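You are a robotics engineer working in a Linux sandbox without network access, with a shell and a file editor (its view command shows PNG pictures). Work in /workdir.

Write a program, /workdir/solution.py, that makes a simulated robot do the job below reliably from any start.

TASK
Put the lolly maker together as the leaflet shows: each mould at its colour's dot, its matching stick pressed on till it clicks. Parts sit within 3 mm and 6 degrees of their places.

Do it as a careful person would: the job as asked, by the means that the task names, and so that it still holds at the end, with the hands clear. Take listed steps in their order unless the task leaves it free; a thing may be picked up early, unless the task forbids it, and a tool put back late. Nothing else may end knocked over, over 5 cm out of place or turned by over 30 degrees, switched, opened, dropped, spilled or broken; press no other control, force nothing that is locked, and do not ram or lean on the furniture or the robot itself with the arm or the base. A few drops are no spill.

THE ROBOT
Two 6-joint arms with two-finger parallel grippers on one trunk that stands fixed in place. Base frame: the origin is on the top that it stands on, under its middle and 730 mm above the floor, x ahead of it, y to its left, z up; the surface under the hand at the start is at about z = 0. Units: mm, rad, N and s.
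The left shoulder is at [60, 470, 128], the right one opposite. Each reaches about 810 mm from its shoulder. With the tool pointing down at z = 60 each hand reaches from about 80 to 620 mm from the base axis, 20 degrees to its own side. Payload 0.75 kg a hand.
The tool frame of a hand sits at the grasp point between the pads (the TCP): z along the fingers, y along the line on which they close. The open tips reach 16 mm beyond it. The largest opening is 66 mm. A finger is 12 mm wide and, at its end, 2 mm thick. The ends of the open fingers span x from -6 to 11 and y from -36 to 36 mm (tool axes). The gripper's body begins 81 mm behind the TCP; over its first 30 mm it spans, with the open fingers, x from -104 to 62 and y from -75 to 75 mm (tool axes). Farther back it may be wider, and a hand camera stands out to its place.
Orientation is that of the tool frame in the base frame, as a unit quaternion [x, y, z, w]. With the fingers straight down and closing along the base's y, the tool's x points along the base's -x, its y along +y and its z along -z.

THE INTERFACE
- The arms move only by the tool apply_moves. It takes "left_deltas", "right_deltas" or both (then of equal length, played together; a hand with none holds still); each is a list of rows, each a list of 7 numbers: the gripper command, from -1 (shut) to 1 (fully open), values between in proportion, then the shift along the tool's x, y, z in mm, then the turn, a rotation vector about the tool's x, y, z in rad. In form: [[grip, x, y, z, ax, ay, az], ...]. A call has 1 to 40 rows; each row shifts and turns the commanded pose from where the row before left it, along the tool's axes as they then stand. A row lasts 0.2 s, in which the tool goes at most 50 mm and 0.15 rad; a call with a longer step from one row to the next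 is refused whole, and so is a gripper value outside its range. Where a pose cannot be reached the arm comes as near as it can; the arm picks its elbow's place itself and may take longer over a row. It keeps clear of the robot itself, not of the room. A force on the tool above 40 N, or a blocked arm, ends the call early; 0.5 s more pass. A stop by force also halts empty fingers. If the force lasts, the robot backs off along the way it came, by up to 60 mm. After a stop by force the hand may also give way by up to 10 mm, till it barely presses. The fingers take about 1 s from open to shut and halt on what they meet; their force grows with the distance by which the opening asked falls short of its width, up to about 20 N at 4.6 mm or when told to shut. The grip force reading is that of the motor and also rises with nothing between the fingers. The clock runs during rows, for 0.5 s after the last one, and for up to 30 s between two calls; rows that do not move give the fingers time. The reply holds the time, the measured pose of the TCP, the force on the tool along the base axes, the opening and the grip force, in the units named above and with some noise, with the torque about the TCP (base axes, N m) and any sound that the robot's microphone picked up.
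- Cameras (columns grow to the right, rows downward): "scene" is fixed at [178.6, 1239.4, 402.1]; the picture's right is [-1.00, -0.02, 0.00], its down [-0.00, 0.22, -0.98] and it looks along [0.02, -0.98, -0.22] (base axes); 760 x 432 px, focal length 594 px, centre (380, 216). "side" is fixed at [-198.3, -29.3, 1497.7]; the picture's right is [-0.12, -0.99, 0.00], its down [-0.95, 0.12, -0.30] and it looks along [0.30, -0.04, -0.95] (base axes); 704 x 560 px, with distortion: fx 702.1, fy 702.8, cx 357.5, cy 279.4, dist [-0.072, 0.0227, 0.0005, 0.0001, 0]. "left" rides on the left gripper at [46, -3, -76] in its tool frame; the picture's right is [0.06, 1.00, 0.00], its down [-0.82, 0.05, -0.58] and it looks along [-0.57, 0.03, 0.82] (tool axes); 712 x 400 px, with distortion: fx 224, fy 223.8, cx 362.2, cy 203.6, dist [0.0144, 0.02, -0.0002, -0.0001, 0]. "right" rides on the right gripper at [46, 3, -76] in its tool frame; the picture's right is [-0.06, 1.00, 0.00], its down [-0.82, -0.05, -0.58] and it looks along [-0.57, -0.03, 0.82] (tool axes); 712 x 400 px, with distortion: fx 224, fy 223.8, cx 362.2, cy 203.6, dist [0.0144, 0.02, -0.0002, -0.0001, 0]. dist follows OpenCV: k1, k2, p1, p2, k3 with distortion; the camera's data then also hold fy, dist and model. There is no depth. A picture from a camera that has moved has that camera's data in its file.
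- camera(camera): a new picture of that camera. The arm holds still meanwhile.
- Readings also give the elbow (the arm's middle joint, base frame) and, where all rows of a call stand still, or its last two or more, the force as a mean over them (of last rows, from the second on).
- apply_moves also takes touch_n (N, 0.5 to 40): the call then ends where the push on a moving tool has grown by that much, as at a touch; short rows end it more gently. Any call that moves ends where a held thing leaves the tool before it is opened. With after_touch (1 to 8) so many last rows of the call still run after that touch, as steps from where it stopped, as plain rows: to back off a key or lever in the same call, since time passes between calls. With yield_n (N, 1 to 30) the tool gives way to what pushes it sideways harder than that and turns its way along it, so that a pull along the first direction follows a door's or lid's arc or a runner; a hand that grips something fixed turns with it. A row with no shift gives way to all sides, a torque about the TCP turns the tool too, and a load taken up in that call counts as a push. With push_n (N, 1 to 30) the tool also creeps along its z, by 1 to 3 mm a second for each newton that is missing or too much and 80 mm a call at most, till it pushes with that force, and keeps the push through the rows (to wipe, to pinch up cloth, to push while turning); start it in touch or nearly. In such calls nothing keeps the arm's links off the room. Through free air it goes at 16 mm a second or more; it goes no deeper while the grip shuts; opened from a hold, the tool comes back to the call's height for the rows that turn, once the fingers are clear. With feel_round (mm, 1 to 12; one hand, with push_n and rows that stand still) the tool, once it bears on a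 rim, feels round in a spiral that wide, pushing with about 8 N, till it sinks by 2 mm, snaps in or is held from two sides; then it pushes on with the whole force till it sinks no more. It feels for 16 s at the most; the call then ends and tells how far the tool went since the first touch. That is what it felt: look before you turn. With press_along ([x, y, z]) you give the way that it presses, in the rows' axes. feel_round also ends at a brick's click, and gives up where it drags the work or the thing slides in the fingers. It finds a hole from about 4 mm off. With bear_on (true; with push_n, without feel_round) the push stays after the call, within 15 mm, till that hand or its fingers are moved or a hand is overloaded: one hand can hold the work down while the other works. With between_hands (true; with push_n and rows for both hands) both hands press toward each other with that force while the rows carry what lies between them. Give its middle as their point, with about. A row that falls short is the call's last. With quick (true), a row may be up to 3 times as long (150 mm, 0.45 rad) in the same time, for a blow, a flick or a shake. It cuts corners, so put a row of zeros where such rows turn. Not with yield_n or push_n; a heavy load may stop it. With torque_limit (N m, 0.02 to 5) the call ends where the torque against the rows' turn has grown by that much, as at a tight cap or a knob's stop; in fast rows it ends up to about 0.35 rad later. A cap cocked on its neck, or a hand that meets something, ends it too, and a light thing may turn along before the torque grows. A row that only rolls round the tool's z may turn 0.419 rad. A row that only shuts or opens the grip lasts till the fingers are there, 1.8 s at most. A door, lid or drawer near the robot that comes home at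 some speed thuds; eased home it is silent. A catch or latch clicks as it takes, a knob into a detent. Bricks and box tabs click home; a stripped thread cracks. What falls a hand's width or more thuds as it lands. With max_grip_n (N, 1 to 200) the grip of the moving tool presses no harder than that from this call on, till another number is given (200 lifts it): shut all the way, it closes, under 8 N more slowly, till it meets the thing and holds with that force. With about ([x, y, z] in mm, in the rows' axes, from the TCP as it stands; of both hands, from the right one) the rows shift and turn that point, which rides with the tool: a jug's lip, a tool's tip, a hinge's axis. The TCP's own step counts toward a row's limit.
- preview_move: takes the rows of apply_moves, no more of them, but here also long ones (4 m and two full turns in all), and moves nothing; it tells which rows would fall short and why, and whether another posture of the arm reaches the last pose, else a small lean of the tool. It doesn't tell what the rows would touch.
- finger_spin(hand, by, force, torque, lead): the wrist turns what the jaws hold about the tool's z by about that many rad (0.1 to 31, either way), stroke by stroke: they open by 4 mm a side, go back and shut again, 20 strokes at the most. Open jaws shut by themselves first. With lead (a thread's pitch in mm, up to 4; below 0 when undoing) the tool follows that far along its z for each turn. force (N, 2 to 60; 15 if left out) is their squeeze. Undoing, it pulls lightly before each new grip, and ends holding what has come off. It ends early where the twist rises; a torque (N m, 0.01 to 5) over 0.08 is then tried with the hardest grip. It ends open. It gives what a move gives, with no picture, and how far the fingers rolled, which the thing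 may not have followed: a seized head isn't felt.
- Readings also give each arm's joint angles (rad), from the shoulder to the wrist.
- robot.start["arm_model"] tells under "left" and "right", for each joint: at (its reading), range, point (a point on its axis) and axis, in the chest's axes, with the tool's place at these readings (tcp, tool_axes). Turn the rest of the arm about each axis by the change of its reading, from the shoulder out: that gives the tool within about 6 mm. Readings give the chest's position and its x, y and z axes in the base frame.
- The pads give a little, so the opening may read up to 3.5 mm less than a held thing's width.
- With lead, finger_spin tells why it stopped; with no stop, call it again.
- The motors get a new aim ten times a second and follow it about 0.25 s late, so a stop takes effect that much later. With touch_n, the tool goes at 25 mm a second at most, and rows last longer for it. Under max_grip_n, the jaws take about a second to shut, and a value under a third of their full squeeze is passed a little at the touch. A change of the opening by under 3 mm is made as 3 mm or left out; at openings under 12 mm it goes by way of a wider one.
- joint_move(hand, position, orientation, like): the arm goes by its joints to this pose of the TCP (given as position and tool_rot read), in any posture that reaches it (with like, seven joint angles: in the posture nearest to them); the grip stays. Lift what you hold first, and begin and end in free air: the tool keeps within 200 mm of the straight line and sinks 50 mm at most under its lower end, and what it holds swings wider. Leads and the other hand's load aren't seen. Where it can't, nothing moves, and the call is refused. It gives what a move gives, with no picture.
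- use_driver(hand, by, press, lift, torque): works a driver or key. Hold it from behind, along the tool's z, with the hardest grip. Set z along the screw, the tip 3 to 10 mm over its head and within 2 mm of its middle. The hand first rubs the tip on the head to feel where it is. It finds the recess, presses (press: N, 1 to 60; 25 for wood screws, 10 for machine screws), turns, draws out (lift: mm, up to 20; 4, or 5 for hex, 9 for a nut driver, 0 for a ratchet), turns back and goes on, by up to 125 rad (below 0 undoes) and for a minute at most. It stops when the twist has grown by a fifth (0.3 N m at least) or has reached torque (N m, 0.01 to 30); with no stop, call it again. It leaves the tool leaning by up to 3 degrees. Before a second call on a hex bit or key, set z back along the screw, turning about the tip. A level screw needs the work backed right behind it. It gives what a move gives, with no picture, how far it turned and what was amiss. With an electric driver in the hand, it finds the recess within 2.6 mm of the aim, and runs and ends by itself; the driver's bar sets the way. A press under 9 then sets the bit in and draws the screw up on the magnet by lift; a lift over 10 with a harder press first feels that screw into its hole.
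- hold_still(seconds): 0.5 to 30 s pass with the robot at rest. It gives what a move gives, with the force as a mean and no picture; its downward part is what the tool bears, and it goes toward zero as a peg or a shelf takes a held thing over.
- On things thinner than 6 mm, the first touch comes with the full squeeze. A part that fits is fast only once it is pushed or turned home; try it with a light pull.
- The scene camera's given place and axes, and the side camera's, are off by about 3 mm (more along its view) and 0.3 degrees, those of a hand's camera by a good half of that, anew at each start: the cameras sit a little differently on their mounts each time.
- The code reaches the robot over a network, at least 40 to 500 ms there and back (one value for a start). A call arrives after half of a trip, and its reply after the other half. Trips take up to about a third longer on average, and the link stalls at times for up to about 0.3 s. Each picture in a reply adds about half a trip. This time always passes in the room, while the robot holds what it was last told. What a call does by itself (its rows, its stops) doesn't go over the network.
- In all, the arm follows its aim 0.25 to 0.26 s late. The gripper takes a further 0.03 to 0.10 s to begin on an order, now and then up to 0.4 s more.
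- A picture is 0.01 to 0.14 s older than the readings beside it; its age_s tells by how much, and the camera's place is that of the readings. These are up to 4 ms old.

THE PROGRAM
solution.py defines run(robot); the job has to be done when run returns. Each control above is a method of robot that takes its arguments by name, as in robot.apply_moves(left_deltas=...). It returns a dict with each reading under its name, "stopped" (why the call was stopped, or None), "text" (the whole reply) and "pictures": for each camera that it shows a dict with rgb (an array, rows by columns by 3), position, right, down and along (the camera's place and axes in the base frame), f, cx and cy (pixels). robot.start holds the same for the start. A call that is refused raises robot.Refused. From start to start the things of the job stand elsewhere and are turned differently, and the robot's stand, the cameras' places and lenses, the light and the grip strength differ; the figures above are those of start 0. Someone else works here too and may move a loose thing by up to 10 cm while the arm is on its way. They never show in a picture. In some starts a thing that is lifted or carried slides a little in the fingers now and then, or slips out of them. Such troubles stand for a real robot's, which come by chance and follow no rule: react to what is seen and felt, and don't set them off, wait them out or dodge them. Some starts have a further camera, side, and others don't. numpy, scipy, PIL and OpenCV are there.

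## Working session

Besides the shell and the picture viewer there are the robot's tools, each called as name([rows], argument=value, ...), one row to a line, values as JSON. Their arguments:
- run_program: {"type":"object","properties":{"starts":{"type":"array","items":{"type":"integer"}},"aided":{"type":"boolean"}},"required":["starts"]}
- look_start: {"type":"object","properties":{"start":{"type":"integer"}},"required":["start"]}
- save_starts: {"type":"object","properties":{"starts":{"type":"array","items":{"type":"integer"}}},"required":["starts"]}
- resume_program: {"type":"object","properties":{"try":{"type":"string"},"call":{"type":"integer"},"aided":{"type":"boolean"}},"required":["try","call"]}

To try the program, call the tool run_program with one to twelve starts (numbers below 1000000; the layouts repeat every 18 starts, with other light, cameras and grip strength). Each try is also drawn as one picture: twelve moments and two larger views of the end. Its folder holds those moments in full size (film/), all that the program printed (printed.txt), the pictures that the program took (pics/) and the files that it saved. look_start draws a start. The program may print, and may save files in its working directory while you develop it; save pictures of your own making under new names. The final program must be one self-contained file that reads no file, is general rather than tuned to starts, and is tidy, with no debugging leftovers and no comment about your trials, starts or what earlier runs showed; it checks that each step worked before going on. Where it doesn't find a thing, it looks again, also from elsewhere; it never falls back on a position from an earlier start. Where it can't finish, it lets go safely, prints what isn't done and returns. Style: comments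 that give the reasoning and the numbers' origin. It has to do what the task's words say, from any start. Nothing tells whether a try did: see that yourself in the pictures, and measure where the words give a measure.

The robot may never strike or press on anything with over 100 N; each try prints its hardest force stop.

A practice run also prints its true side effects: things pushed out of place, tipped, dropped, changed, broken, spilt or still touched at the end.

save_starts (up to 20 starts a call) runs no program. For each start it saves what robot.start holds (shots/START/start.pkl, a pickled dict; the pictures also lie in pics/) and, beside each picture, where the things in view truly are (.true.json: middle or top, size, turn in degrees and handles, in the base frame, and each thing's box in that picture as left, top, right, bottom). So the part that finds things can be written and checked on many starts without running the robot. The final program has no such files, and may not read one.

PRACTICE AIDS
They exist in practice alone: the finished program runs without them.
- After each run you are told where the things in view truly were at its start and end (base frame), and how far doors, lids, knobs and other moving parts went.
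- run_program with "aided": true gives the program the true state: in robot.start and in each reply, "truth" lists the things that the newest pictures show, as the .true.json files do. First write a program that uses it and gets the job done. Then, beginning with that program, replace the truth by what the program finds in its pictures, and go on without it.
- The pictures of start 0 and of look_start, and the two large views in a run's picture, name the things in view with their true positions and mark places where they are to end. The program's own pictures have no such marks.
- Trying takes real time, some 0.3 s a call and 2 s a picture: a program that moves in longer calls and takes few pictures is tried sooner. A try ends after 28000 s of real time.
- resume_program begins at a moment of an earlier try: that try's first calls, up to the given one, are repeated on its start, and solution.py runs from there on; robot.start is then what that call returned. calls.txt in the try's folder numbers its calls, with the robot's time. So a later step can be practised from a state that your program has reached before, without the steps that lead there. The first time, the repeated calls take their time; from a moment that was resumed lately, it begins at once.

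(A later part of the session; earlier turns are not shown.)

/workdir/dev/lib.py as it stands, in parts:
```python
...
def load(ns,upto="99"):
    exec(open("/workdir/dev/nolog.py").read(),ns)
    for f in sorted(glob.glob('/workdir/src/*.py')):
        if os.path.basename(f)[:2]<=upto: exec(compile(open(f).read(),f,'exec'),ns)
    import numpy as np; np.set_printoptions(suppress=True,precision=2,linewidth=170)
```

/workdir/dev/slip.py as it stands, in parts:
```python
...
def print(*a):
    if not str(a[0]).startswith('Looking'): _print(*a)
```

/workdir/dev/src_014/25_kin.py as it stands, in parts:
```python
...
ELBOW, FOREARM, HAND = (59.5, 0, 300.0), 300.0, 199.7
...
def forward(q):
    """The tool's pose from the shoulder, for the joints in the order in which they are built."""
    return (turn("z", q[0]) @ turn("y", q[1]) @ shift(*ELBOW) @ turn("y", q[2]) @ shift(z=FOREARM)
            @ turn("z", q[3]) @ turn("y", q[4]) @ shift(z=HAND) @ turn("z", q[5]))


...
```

```bash
cd /workdir && python3 dev/ins.py runs/016_start11 1383 1410 md | grep -v settle | cut -c1-130 | awk 'NR<=4 || /fit|setback/ || NR>11'; cp v/t.png v/t1.png; python3 dev/ins.py runs/016_start11 1460 1471 md | grep -v "settle\|again" | cut -c1-130; python3 -c "
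import cv2,numpy as np
a=cv2.imread('v/t1.png');b=cv2.imread('v/t.png');cv2.imwrite('v/t.png',cv2.resize(np.vstack([a,b]),None,fx=.75,fy=.75))"
```

```text
1383 press True 0.0 [1.1 0.5 1. ] [-2.6 -2.2  3.4]
1383   r rows1 [274.8 -11.2 121.3] F[-2. -1.  3.] o10.6 g21.1  
1384   r rows3 [276.3 -11.6 120.4] F[0. 3. 5.] o23.6 g0.0  
1385   r rows15 [277.6 -10.7 198.2] F[-10. -21. -10.] o23.6 g0.0  
1386 fit red stick n35 sh1.00 moved 1.5/0.6 z99.2 -4.2,1.1,0.2 ax1.7 ro0.8
1388 fit orange stick n143 sh0.99 moved 0.9/1.5 z26.5 -0.5,-4.9,3.8 ax28.6 ro28.5
1391   r rows1 [ 244.1 -606.3   65.7] F[-6.  5. -3.] o23.6 g0.1  
1392 fit orange stick n179 sh0.96 moved 1.5/0.7 z26.6 1.0,-5.0,3.8 ax28.6 ro28.6
1393   r rows2 [ 244.8 -606.4   59.2] F[-1. -2.  8.] o23.6 g0.1  
1394   r rows2 [ 244.6 -606.1   51.5] F[1. 0. 8.] o23.6 g0.1  
1395   r rows1 [ 244.6 -608.4   45.3] F[0. 2. 7.] o23.6 g0.1  
1396   r rows1 [ 244.8 -608.5   40.9] F[1. 0. 8.] o23.6 g0.0  
1397   r rows1 [ 244.4 -608.6   37.8] F[ 1. -1.  8.] o23.6 g0.1  
1398   r rows3 [ 243.8 -608.5   36.6] F[1. 1. 5.] o11.7 g20.8  
1399   r rows12 [ 244.1 -608.9  115.9] F[ 2. -1. -9.] o11.3 g21.2  
1400 fit orange stick n138 sh0.18 moved 17.6/33.6 z90.1 0.6,-0.2,16.1 ax22.8 ro19.7
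1401 setback the orange stick doesn't sit in the fingers as it did
1401   r rows10 [ 243.5 -608.1  195.1] F[ 2. -2. -8.] o11.3 g21.2  
1402   r rows3 [ 243.5 -609.3  147.9] F[-1. -1.  6.] o11.3 g20.7  
1403   r rows4 [ 243.4 -609.   108.2] F[-1. -0.  7.] o11.2 g21.2  
1404   r rows2 [ 243.8 -608.   103.1] F[1. 2. 7.] o11.2 g21.1  
1405   r rows2 [ 244.1 -609.5   96.2] F[0. 0. 8.] o11.2 g21.1  
1406   r rows2 [ 243.2 -609.7   90.6] F[ 0. -1.  8.] o11.2 g21.1  
1407   r rows1 [ 246.  -609.6   88. ] F[ 1.  1. 15.] o11.0 g21.2  
1408   r rows3 [ 244.2 -608.5   85. ] F[2. 1. 7.] o25.0 g0.0  
1409   r rows10 [ 250.7 -599.2  159.9] F[ 1. -3. -9.] o25.0 g0.0  
1410 setback the orange stick didn't come down to the table
1410   r rows12 [ 251.4 -599.3  240.2] F[ 2.  0. -9.] o25.0 g0.1  
1460 missing []
1460 LEG orange stick Ry57 13.0 True
1460   l rows4 [302.  480.4 259.4] F[ 1.  1. -8.] o65.7 g0.0  
1461   r rows27 [ 181.9 -623.9   78.5] F[-1. -2.  7.] o36.0 g0.0  
1462 fit orange stick n136 sh0.98 moved 3.4/2.6 z26.1 2.3,-11.3,3.3 ax38.6 ro38.5
1463   r rows7 [ 214.8 -619.7   46.9] F[-2. -2.  8.] o36.0 g0.1  
1464 fit orange stick n162 sh0.98 moved 0.6/1.3 z26.3 2.8,-11.6,3.6 ax38.7 ro38.5
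1465   r rows1 [ 215.6 -619.4   45.7] F[-2. -2.  8.] o36.0 g0.0  
1466   r rows1 [ 216.2 -619.7   45.3] F[-2. -2.  8.] o36.0 g0.1  
1467   r rows1 [ 216.4 -619.    44.9] F[-2. -2.  7.] o36.0 g0.1  
1468   r rows2 [ 216.4 -619.    44.9] F[-2. -3.  9.] o36.0 g0.1  
1469   r rows3 [ 216.4 -619.    44.9] F[-3. -1.  7.] o36.0 g0.1  
1470   r rows9 [ 169.9 -632.4   94.5] F[  3.  -1. -11.] o36.0 g0.1  
1471 setback something holds up the fingers on their way to the orange stick
1471   r rows12 [ 166.2 -633.5  190.3] F[ -0.  -2. -10.] o36.0 g0.0  
```

View /workdir/v/t.png

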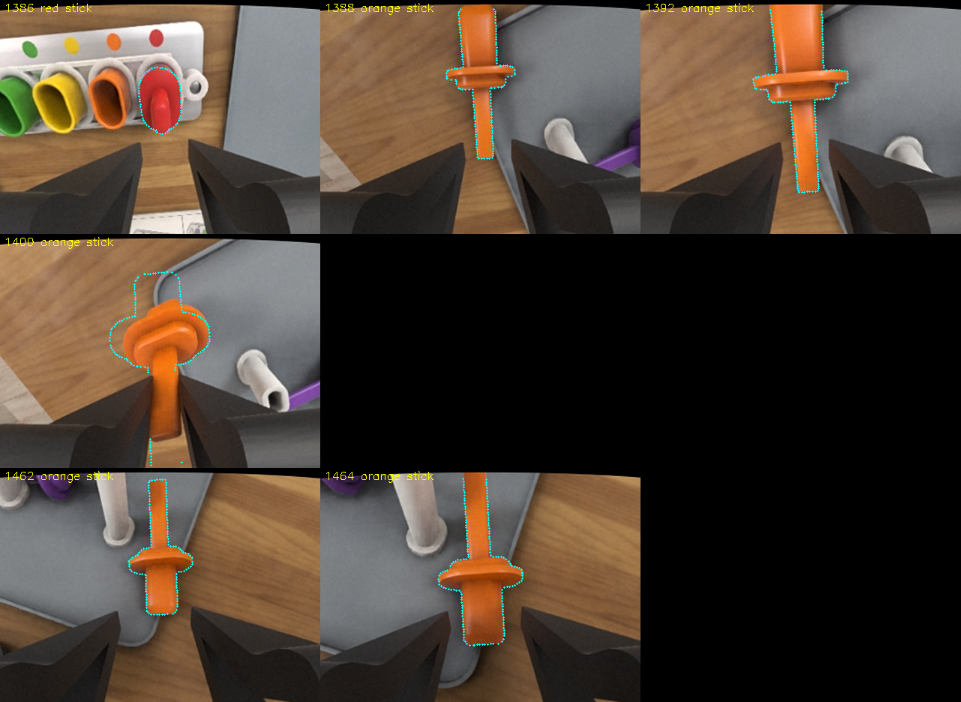

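```bash
cd /workdir && python3 - <<'EOF'
import pickle,sys,numpy as np,glob,re
from collections import Counter
np.set_printoptions(precision=2,suppress=True,linewidth=170)
log=pickle.load(open('runs/016_start11/calls.pkl','rb'))
for i in (1463,1466,1469):
    r=log[i][2]; print(i,r['right_joint angles'],r['right_elbow'],np.array(log[i][1]['right_deltas'])[-1])
print({k:v for k,v in r.items() if not k.startswith(('left','right','chest')) and k not in('truth','pictures','text')})
print(np.array(log[0][2]['arm_model']['right']['range']).round(2).tolist())
C=Counter()
for d in glob.glob('runs/01[456]*'):
    for n,kw,r in pickle.load(open(d+'/calls.pkl','rb')):
        for l in r.get('text','').split('\n'):
            if not re.match(r'(left|right)_|chest|time|(left|right) joints allow',l): C[re.sub(r'[-\d.]+','#',l)[:170]]+=1
for k,v in C.most_common(14): print(v,k)
EOF
python3 dev/ins.py runs/016_start16 1704 1715 m | grep -v "settle\|again" | cut -c1-130;
```

```text
1463 [-1.489, -0.138, 0.0, 2.705, 0.958, 0.993, 0.469] [61.1, -487.0, 433.0] [ 0.09 -0.1   0.09  7.61 -0.   -0.   -0.  ]
1466 [-1.484, -0.134, 0.0, 2.712, 0.976, 0.981, 0.449] [61.9, -489.3, 433.1] [ 0.09  0.15 -1.26  8.81  0.   -0.   -0.  ]
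1469 [-1.482, -0.134, 0.0, 2.714, 0.977, 0.979, 0.449] [61.9, -489.3, 433.1] [ 0.09  0.    0.    0.   -0.    0.   -0.  ]
{'stopped': None, 'time': 1900.7}
[[-3.05, 3.05], [-1.82, 1.22], [0.0, 0.0], [0.03, 3.11], [-3.05, 3.05], [-1.83, 2.2], [-3.05, 3.05]]
8386 taken
73 heard: snap
63 right hand out of reach, approached as far as the arm can: row # (row #: the arm would meet the robot's body; short by # mm and # rad)
13 heard: thud
1 heard: snap, thud
1 stopped in row # (right hand): the held thing left the tool; the commanded pose is now the measured one
1703 fit yellow stick n55 sh1.00 moved 1.0/0.4 z99.5 2.3,0.1,1.5 ax1.0 ro0.4
1704 seated 2.1 0.4
1704 LEG green stick Ry70 13.4 True
1704   r rows27 [ 154.7 -318.7   84. ] F[-0.  1.  7.] o35.6 g0.0  
1705 fit green stick n130 sh0.97 moved 1.5/0.5 z20.9 1.5,0.4,-1.0 ax0.6 ro1.1
1706   r rows7 [ 181.2 -332.7   44.9] F[-2.  2.  5.] o35.6 g0.1  
1707   r rows1 [ 180.1 -330.4   45.4] F[ 2. -7. -2.] o35.6 g0.1  
1708 fit green stick n164 sh0.97 moved 0.9/0.3 z21.7 1.3,0.6,-0.2 ax0.7 ro1.3
1709   r rows2 [ 182.5 -334.    40.9] F[-2.  0.  6.] o35.6 g0.2  
1710   r rows1 [ 186.5 -335.9   35.2] F[-1.  1.  6.] o35.6 g0.1  
1711   r rows1 [ 188.3 -336.7   32.7] F[-2.  1.  7.] o35.6 g0.2  
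1712   r rows1 [ 188.4 -336.6   32.5] F[-2.  1.  8.] o35.6 g0.0  
1713   r rows3 [ 188.4 -336.6   32.5] F[-2.  2.  7.] o35.6 g0.0  
1714   r rows10 [ 150.7 -314.6   88.8] F[ 2.  1. -9.] o35.6 g0.0  
1715 setback something holds up the fingers on their way to the green stick
1715   r rows11 [ 150.4 -312.7  172.3] F[ 2.  2. -8.] o35.6 g0.0  
```

```bash
cd /workdir && cat > dev/w4.py <<'EOF'
import pickle,sys,numpy as np,glob,re
sys.path.insert(0,'dev'); import lib; lib.load(globals(),'25')
bad=[];good=[]
for d in glob.glob('runs/01[23456]*'):
    for i,(n,kw,r) in enumerate(pickle.load(open(d+'/calls.pkl','rb'))):
        if n!='apply_moves' or 'text' not in r: continue
        s='left' if 'left_deltas' in kw else 'right'
        q=np.delete(r[s+'_joint angles'],2)*([-1,1,1,-1,1,-1] if s=='left' else 1); t=forward(q); w=t[:3,3]-HAND*t[:3,2]
        row=(np.hypot(*w[:2]),w[2]+128,np.hypot(*t[:2,3]),t[2,3]+128,*q[1:5])
        m=re.search(r'out of reach.*',r['text'])
        if m: bad.append((row,d[5:],i,m.group(0)[50:130]))
        else: good.append(row)
good=np.array(good); seen=set()
for row,d,i,m in bad:
    k=(d,round(row[0]/25),round(row[1]/25))
    if k not in seen: seen.add(k); print(d,i,np.round(row[:4]),np.round(row[4:],2),m[-60:])
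print('good by elbow'); 
for r in good[np.argsort(-good[:,5])][:120:12]: print(np.round(r[:4]),np.round(r[4:],2))
EOF
python3 dev/w4.py
```

```text
015_start6 399 [148. 239. 168.  40.] [-0.5   2.72 -0.06  0.83] rm would meet the robot's body; short by 4.0 mm and 0.0 rad)
016_start16 1711 [201. 191. 186.  38.] [-0.12  2.63 -0.7   1.1 ] rm would meet the robot's body; short by 3.0 mm and 0.0 rad)
013_start4 741 [  3. 430.  98. 256.] [-1.24  2.3  -0.56  1.98] 5 at its end (1 is at the shoulder); short by 3.0 mm and 0.0
016_start11 1465 [179. 180. 210.  36.] [-0.14  2.71  0.97  0.98]  would meet the robot's body; short by 7.0 mm and 0.017 rad)
016_start11 1525 [178. 197. 200.  52.] [-0.22  2.7   0.88  1.07] rm would meet the robot's body; short by 4.0 mm and 0.0 rad)
015_start10 543 [163. 217. 214.  27.] [-0.35  2.71  0.38  0.57] rm would meet the robot's body; short by 4.0 mm and 0.0 rad)
013_start5 527 [396. 220. 526.  88.] [ 0.32  1.87 -1.17  0.48] can't take that pose from this posture; short by 0.0 mm and 
013_start1 696 [  1. 444.  93. 267.] [-1.2   2.24  0.12  1.64] m can't take that pose from this posture; short by 5.0 mm an
good by elbow
[143. 227. 203.  38.] [-0.48  2.75  0.26  0.59]
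[144. 228. 202.  38.] [-0.48  2.75  0.26  0.6 ]
[166. 208. 202.  54.] [-0.3   2.72  0.86  1.  ]
[166. 211. 202.  54.] [-0.32  2.72  0.84  0.98]
[167. 208. 203.  53.] [-0.3   2.72  0.86  0.98]
[167. 208. 203.  53.] [-0.3   2.72  0.86  0.98]
[163. 217. 214.  27.] [-0.35  2.71  0.38  0.57]
[158. 233. 206.  42.] [-0.44  2.7   0.34  0.68]
[175. 204. 188.  59.] [-0.26  2.7   0.81  1.13]
[176. 203. 190.  58.] [-0.25  2.7   0.82  1.12]
```

```bash
cd /workdir && ls && wc -l src/*.py && cat src/00* src/10* src/20* src/25* 2>/dev/null
```

```text
build.sh
dev
pics
runs
shots
solution.py
src
start0
v
   65 src/10_geometry.py
   89 src/20_shapes.py
   82 src/25_kin.py
  227 src/30_vision.py
  150 src/40_arm.py
   43 src/45_room.py
  354 src/50_scene.py
  168 src/55_plan.py
  392 src/60_job.py
 1570 total
import itertools
from collections import Counter, namedtuple
from contextlib import suppress
from dataclasses import dataclass

import cv2
import numpy as np
from scipy.optimize import least_squares
from scipy.spatial import ConvexHull, cKDTree
from scipy.spatial.transform import Rotation

# ------------------------------------------------------------------------------------------------
# Geometry. A pose is a 4 x 4 matrix; lengths are in mm, angles in rad.
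# ------------------------------------------------------------------------------------------------

DEG = np.pi / 180
inv = np.linalg.inv
norm = np.linalg.norm


def pose(rotation, position):
    matrix = np.eye(4)
    matrix[:3, :3], matrix[:3, 3] = rotation, position
    return matrix


def shift(x=0.0, y=0.0, z=0.0):
    return pose(np.eye(3), (x, y, z))


def turn(axis, angle):
    i, j = {"x": (1, 2), "y": (2, 0), "z": (0, 1)}[axis]
    matrix = np.eye(4)
    matrix[i, i] = matrix[j, j] = np.cos(angle)
    matrix[j, i], matrix[i, j] = np.sin(angle), -np.sin(angle)
    return matrix


def twist(six):
    """The pose of three shifts and a rotation vector."""
    return pose(cv2.Rodrigues(np.array(six[3:], float))[0], six[:3])


def nudged(start, six):
    """A pose shifted, and turned about its own origin, along the base axes."""
    return pose(twist(six)[:3, :3] @ start[:3, :3], start[:3, 3] + six[:3])


def difference(end, start):
    """The six numbers that nudge start into end."""
    rotation = Rotation.from_matrix(end[:3, :3] @ start[:3, :3].T)
    return np.r_[end[:3, 3] - start[:3, 3], rotation.as_rotvec()]


def apply(matrix, points):
    return np.asarray(points, float) @ matrix[:3, :3].T + matrix[:3, 3]


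def ramp(value, low, high):
    """0 at low, 1 at high, in proportion between."""
    return np.clip((value - low) / (high - low), 0, 1)


UP, DOWN, HALF_TURN = np.array([0.0, 0.0, 1.0]), turn("y", np.pi), turn("z", np.pi)


# ------------------------------------------------------------------------------------------------
# The parts' shapes, measured in close pictures from known camera places.
# ------------------------------------------------------------------------------------------------

def outline(z, half_x, half_y, radius=None, x=0.0, y=0.0):
    """A level rectangle with round corners; without a radius its short sides are half circles."""
    radius = min(half_x, half_y) if radius is None else radius
    angle = (np.arange(4)[:, None] + np.linspace(0, 1, 6)).ravel() * np.pi / 2
    side_x, side_y = np.repeat([1, -1, -1, 1], 6), np.repeat([1, 1, -1, -1], 6)
    return np.c_[x + side_x * (half_x - radius + 0.01) + radius * np.cos(angle),
                 y + side_y * (half_y - radius + 0.01) + radius * np.sin(angle),
                 np.full(24, z)]


def solid(*sections, x=0.0, y=0.0):
    """The outlines of a body from its bottom up, closed at both ends."""
    sections = [(sections[0][0], 0, 0), *sections, (sections[-1][0], 0, 0)]
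    return [outline(*section, x=x, y=y) for section in sections]


def tube(bottom, top, outer, inner, x=0.0):
    """The outlines of a hollow body: up its outside and down its inside."""
    sections = [(bottom, *outer), (top, *outer), (top, *inner), (bottom, *inner), (bottom, *outer)]
    return [outline(*section, x=x) for section in sections]


class Shape:
    """A mesh of four-cornered faces, stretched between the outlines of each of its bodies."""

    def __init__(self, *bodies):
        self.bodies = [np.vstack(body) for body in bodies]
        self.vertices = np.vstack(self.bodies)
        faces, first = [], 0
        for body in bodies:
            for level, k in itertools.product(range(len(body) - 1), range(24)):
                a, b = first + 24 * level + k, first + 24 * level + (k + 1) % 24
                faces.append((a, b, b + 24, a + 24))
            first += 24 * len(body)
        self.faces = np.array(faces)
        corners = self.vertices[self.faces]
        self.centres = corners.mean(1)
        self.normals = np.cross(corners[:, 2] - corners[:, 0], corners[:, 3] - corners[:, 1])
        sides = {}
        for index, face in enumerate(faces):
            for a, b in zip(face, face[1:] + face[:1]):
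                key = frozenset((tuple(self.vertices[a]), tuple(self.vertices[b])))
                sides.setdefault(key, [a, b]).append(index)
        # Each row: an edge's two vertices, then the face to its left and the one to its right.
        self.edges = np.array([side for side in sides.values() if len(side) == 4])
        # Points all over the surface, about 3 mm apart, to measure clearances with.
        u, v = (grid.ravel()[:, None, None] for grid in np.mgrid[0:1:40j, 0:1:40j])
        dense = ((1 - u) * ((1 - v) * corners[:, 0] + v * corners[:, 1])
                 + u * ((1 - v) * corners[:, 3] + v * corners[:, 2])).reshape(-1, 3)
        cell = np.round(dense / 3) @ [1e6, 1e3, 1]
        self.points = dense[np.unique(cell, return_index=True)[1]]
        self.middle = self.points.mean(0)


PITCH, POST, PLATE_TOP, DOT_SIDE = 44.0, 121.0, 16.0, -39.0
POST_SHOULDER, POST_TOP, MOULD_HEIGHT = 36.0, 64.0, 82.0

# A mould's origin is the middle of its bottom, a stick's that of its cap's underside. Both are
# thin along x. A stick is a blade, a plug with a lead-in, a cap and a handle.
MOULD = Shape(solid(*[(z, half, half + 8) for z, half in
                      ((0, 9.2), (10, 11.2), (25, 12.3), (45, 13.45), (MOULD_HEIGHT, 13.45))]))
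STICK = Shape(solid((-60, 2, 6.5, 1.5), (-7, 2, 6.5, 1.5)),
              solid((-7.2, 8.3, 16.3), (-5.2, 9.9, 17.9), (0, 9.9, 17.9)),
              solid((0, 16.4, 24.4), (3.8, 16.4, 24.4)),
              solid((3.8, 6, 12), (37, 6, 12), (40, 3.7, 9.7)))
# The frame and the base are long along x. The frame is five rings between two rails, on two sleeves.
FRAME = Shape(*[tube(23.4, 32, (22, 30), (14.3, 22.3), x=PITCH * k) for k in range(-2, 3)],
              *[solid((24, 100, 2, 0.3), (32, 100, 2, 0.3), y=y) for y in (-27.2, 27.2)],
              *[tube(0, 32, (12, 12), (5.5, 5.5), x=x) for x in (-POST, POST)])
BASE = Shape(solid((0, 137, 50, 12), (PLATE_TOP, 137, 50, 12)),
             *[solid((PLATE_TOP, 10, 10), (POST_SHOULDER, 10, 10), (POST_SHOULDER + 0.1, 5, 5),
                     (POST_TOP, 5, 5), x=x) for x in (-POST, POST)])
# The plate's sides mirror the table, so only its top and the dots on it are looked for.
PLATE = Shape(solid((PLATE_TOP - 0.1, 137, 50, 12), (PLATE_TOP, 137, 50, 12)))
DOT_PLACES = np.array([(PITCH * k, DOT_SIDE, PLATE_TOP) for k in range(-2, 3)])
DOTS = [Shape(solid((z - 0.1, 7.4, 7.4), (z, 7.4, 7.4), x=x, y=y)) for x, y, z in DOT_PLACES]
# The five holders for sticks that are part of the fittings tray, from that tray's middle.
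HOLDERS = Shape(*[solid((5, 16, 12), (8, 16, 12), (8.1, 11.5, 7.5), (71, 11.5, 7.5), x=x, y=y)
                  for x, y in ((-45, -100), (-45, 0), (-45, 100), (45, -50), (45, 50))])
# The trays are 320 x 280 mm. The leaflet leans back from its lower edge, which is its origin.
TRAY_HALF, TRAY_FLOOR, TRAY_RIM = np.array([140.0, 160.0]), 5.0, 9.0
RIM = Shape(tube(TRAY_RIM - 1, TRAY_RIM, (*TRAY_HALF, 12), (*(TRAY_HALF - 5), 8)))
LEAFLET_TOP = 265.0
LEAFLET = np.array([(0.56 * z, y, z) for z in np.arange(0, LEAFLET_TOP + 6, 6) for y in np.arange(-222, 223, 6)])

# ------------------------------------------------------------------------------------------------
# An arm's kinematics and calibration.
# ------------------------------------------------------------------------------------------------

# From arm_model: the elbow's place from the shoulder, the forearm, and from the wrist to the TCP.
ELBOW, FOREARM, HAND = (59.5, 0, 300.0), 300.0, 199.7
UPPER_ARM, CRANK = norm(ELBOW), np.arctan2(ELBOW[0], ELBOW[2])
# The hand cameras' nominal places in the tool frame: position, then rotation vector.
MOUNTS = {"left": (46.88, -2.41, -75.65, -0.4903, -0.4609, 1.4601),
          "right": (47.00, 3.57, -75.50, -0.4690, -0.4983, 1.5748)}
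# How far off the calibration's numbers may be: six joint zeros, the arm's foot, the camera's mount.
SPREAD = np.r_[[1.5 * DEG] * 3, [3 * DEG] * 3, [3] * 3, [0.5 * DEG] * 3, [2] * 3, [0.25 * DEG] * 3]
# The joints' ranges, narrowed so that the elbow never straightens and the wrist never flips: any
# straight way between two such postures can then be followed.
LOWEST = np.array([-2.0, -1.6, 0.55, -2.3, 0.3, -2.9])
HIGHEST = np.array([2.0, 1.15, 2.9, 2.3, 2.1, 2.9])


def forward(q):
    """The tool's pose from the shoulder, for the joints in the order in which they are built."""
    return (turn("z", q[0]) @ turn("y", q[1]) @ shift(*ELBOW) @ turn("y", q[2]) @ shift(z=FOREARM)
            @ turn("z", q[3]) @ turn("y", q[4]) @ shift(z=HAND) @ turn("z", q[5]))


def inverse(tool):
    """The joints for a pose from the shoulder, elbow up and wrist unflipped; None beyond reach."""
    wrist = tool[:3, 3] - HAND * tool[:3, 2]
    bend = (wrist @ wrist - UPPER_ARM ** 2 - FOREARM ** 2) / (2 * UPPER_ARM * FOREARM)
    if abs(bend) > 1:
        return None
    bend = np.arccos(bend)
    lean = (np.arctan2(np.hypot(wrist[0], wrist[1]), wrist[2])
            - np.arctan2(FOREARM * np.sin(bend), UPPER_ARM + FOREARM * np.cos(bend)))
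    waist = np.arctan2(wrist[1], wrist[0])
    rest = (turn("z", waist) @ turn("y", lean + bend)).T @ tool
    return np.array([waist, lean - CRANK, bend + CRANK, np.arctan2(rest[1, 2], rest[0, 2]),
                     np.arccos(np.clip(rest[2, 2], -1, 1)), np.arctan2(rest[2, 1], -rest[2, 0])])


class Kinematics:
    """Turns joint readings into true poses and back."""

    def __init__(self, start, side):
        self.side = side
        self.shoulder = shift(*np.round(np.add(start["chest position"], start["arm_model"][side]["point"][1])))
        self.set_errors(np.zeros(18))

    def set_errors(self, errors):
        self.errors = errors
        self.foot = self.shoulder @ twist(errors[6:12])
        self.from_foot = inv(self.foot)
        self.mount = twist(errors[12:]) @ twist(MOUNTS[self.side])

    def tool(self, q):
        return self.foot @ forward(q + self.errors[:6])

    def solve(self, tool):
        """The readings at which the tool truly has this pose; None if the arm shouldn't go there."""
        q = inverse(self.from_foot @ tool)
        if q is not None:
            q = q - self.errors[:6]
            if np.all((LOWEST < q) & (q < HIGHEST)):
                return q
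        return None

    def viewpoints(self, point, distance):
        """Postures from which the camera sees a point well, each with the way from it to the camera."""
        # 12 degrees off the fingers' direction lies in the part of the picture that they leave free.
        aimed = inv(shift(*self.mount[:3, 3]) @ turn("y", -12 * DEG) @ shift(z=distance))
        leans = [(0, 0), *itertools.product((22 * DEG, 44 * DEG), np.arange(8) * 45 * DEG)]
        for (lean, heading), spin in itertools.product(leans, np.arange(8) * 45 * DEG):
            sight = shift(*point) @ turn("z", heading) @ turn("y", lean) @ turn("z", spin) @ DOWN
            q = self.solve(sight @ aimed)
            if q is not None:
                yield q, -sight[:3, 2]

    def joints_at_camera(self, camera):
        """A picture's given pose tells the joints more finely than their rounded readings do."""
        axes = Rotation.from_matrix(camera[:3, :3]).as_matrix()
        return inverse(inv(self.shoulder) @ pose(axes, camera[:3, 3]) @ inv(twist(MOUNTS[self.side])))
```

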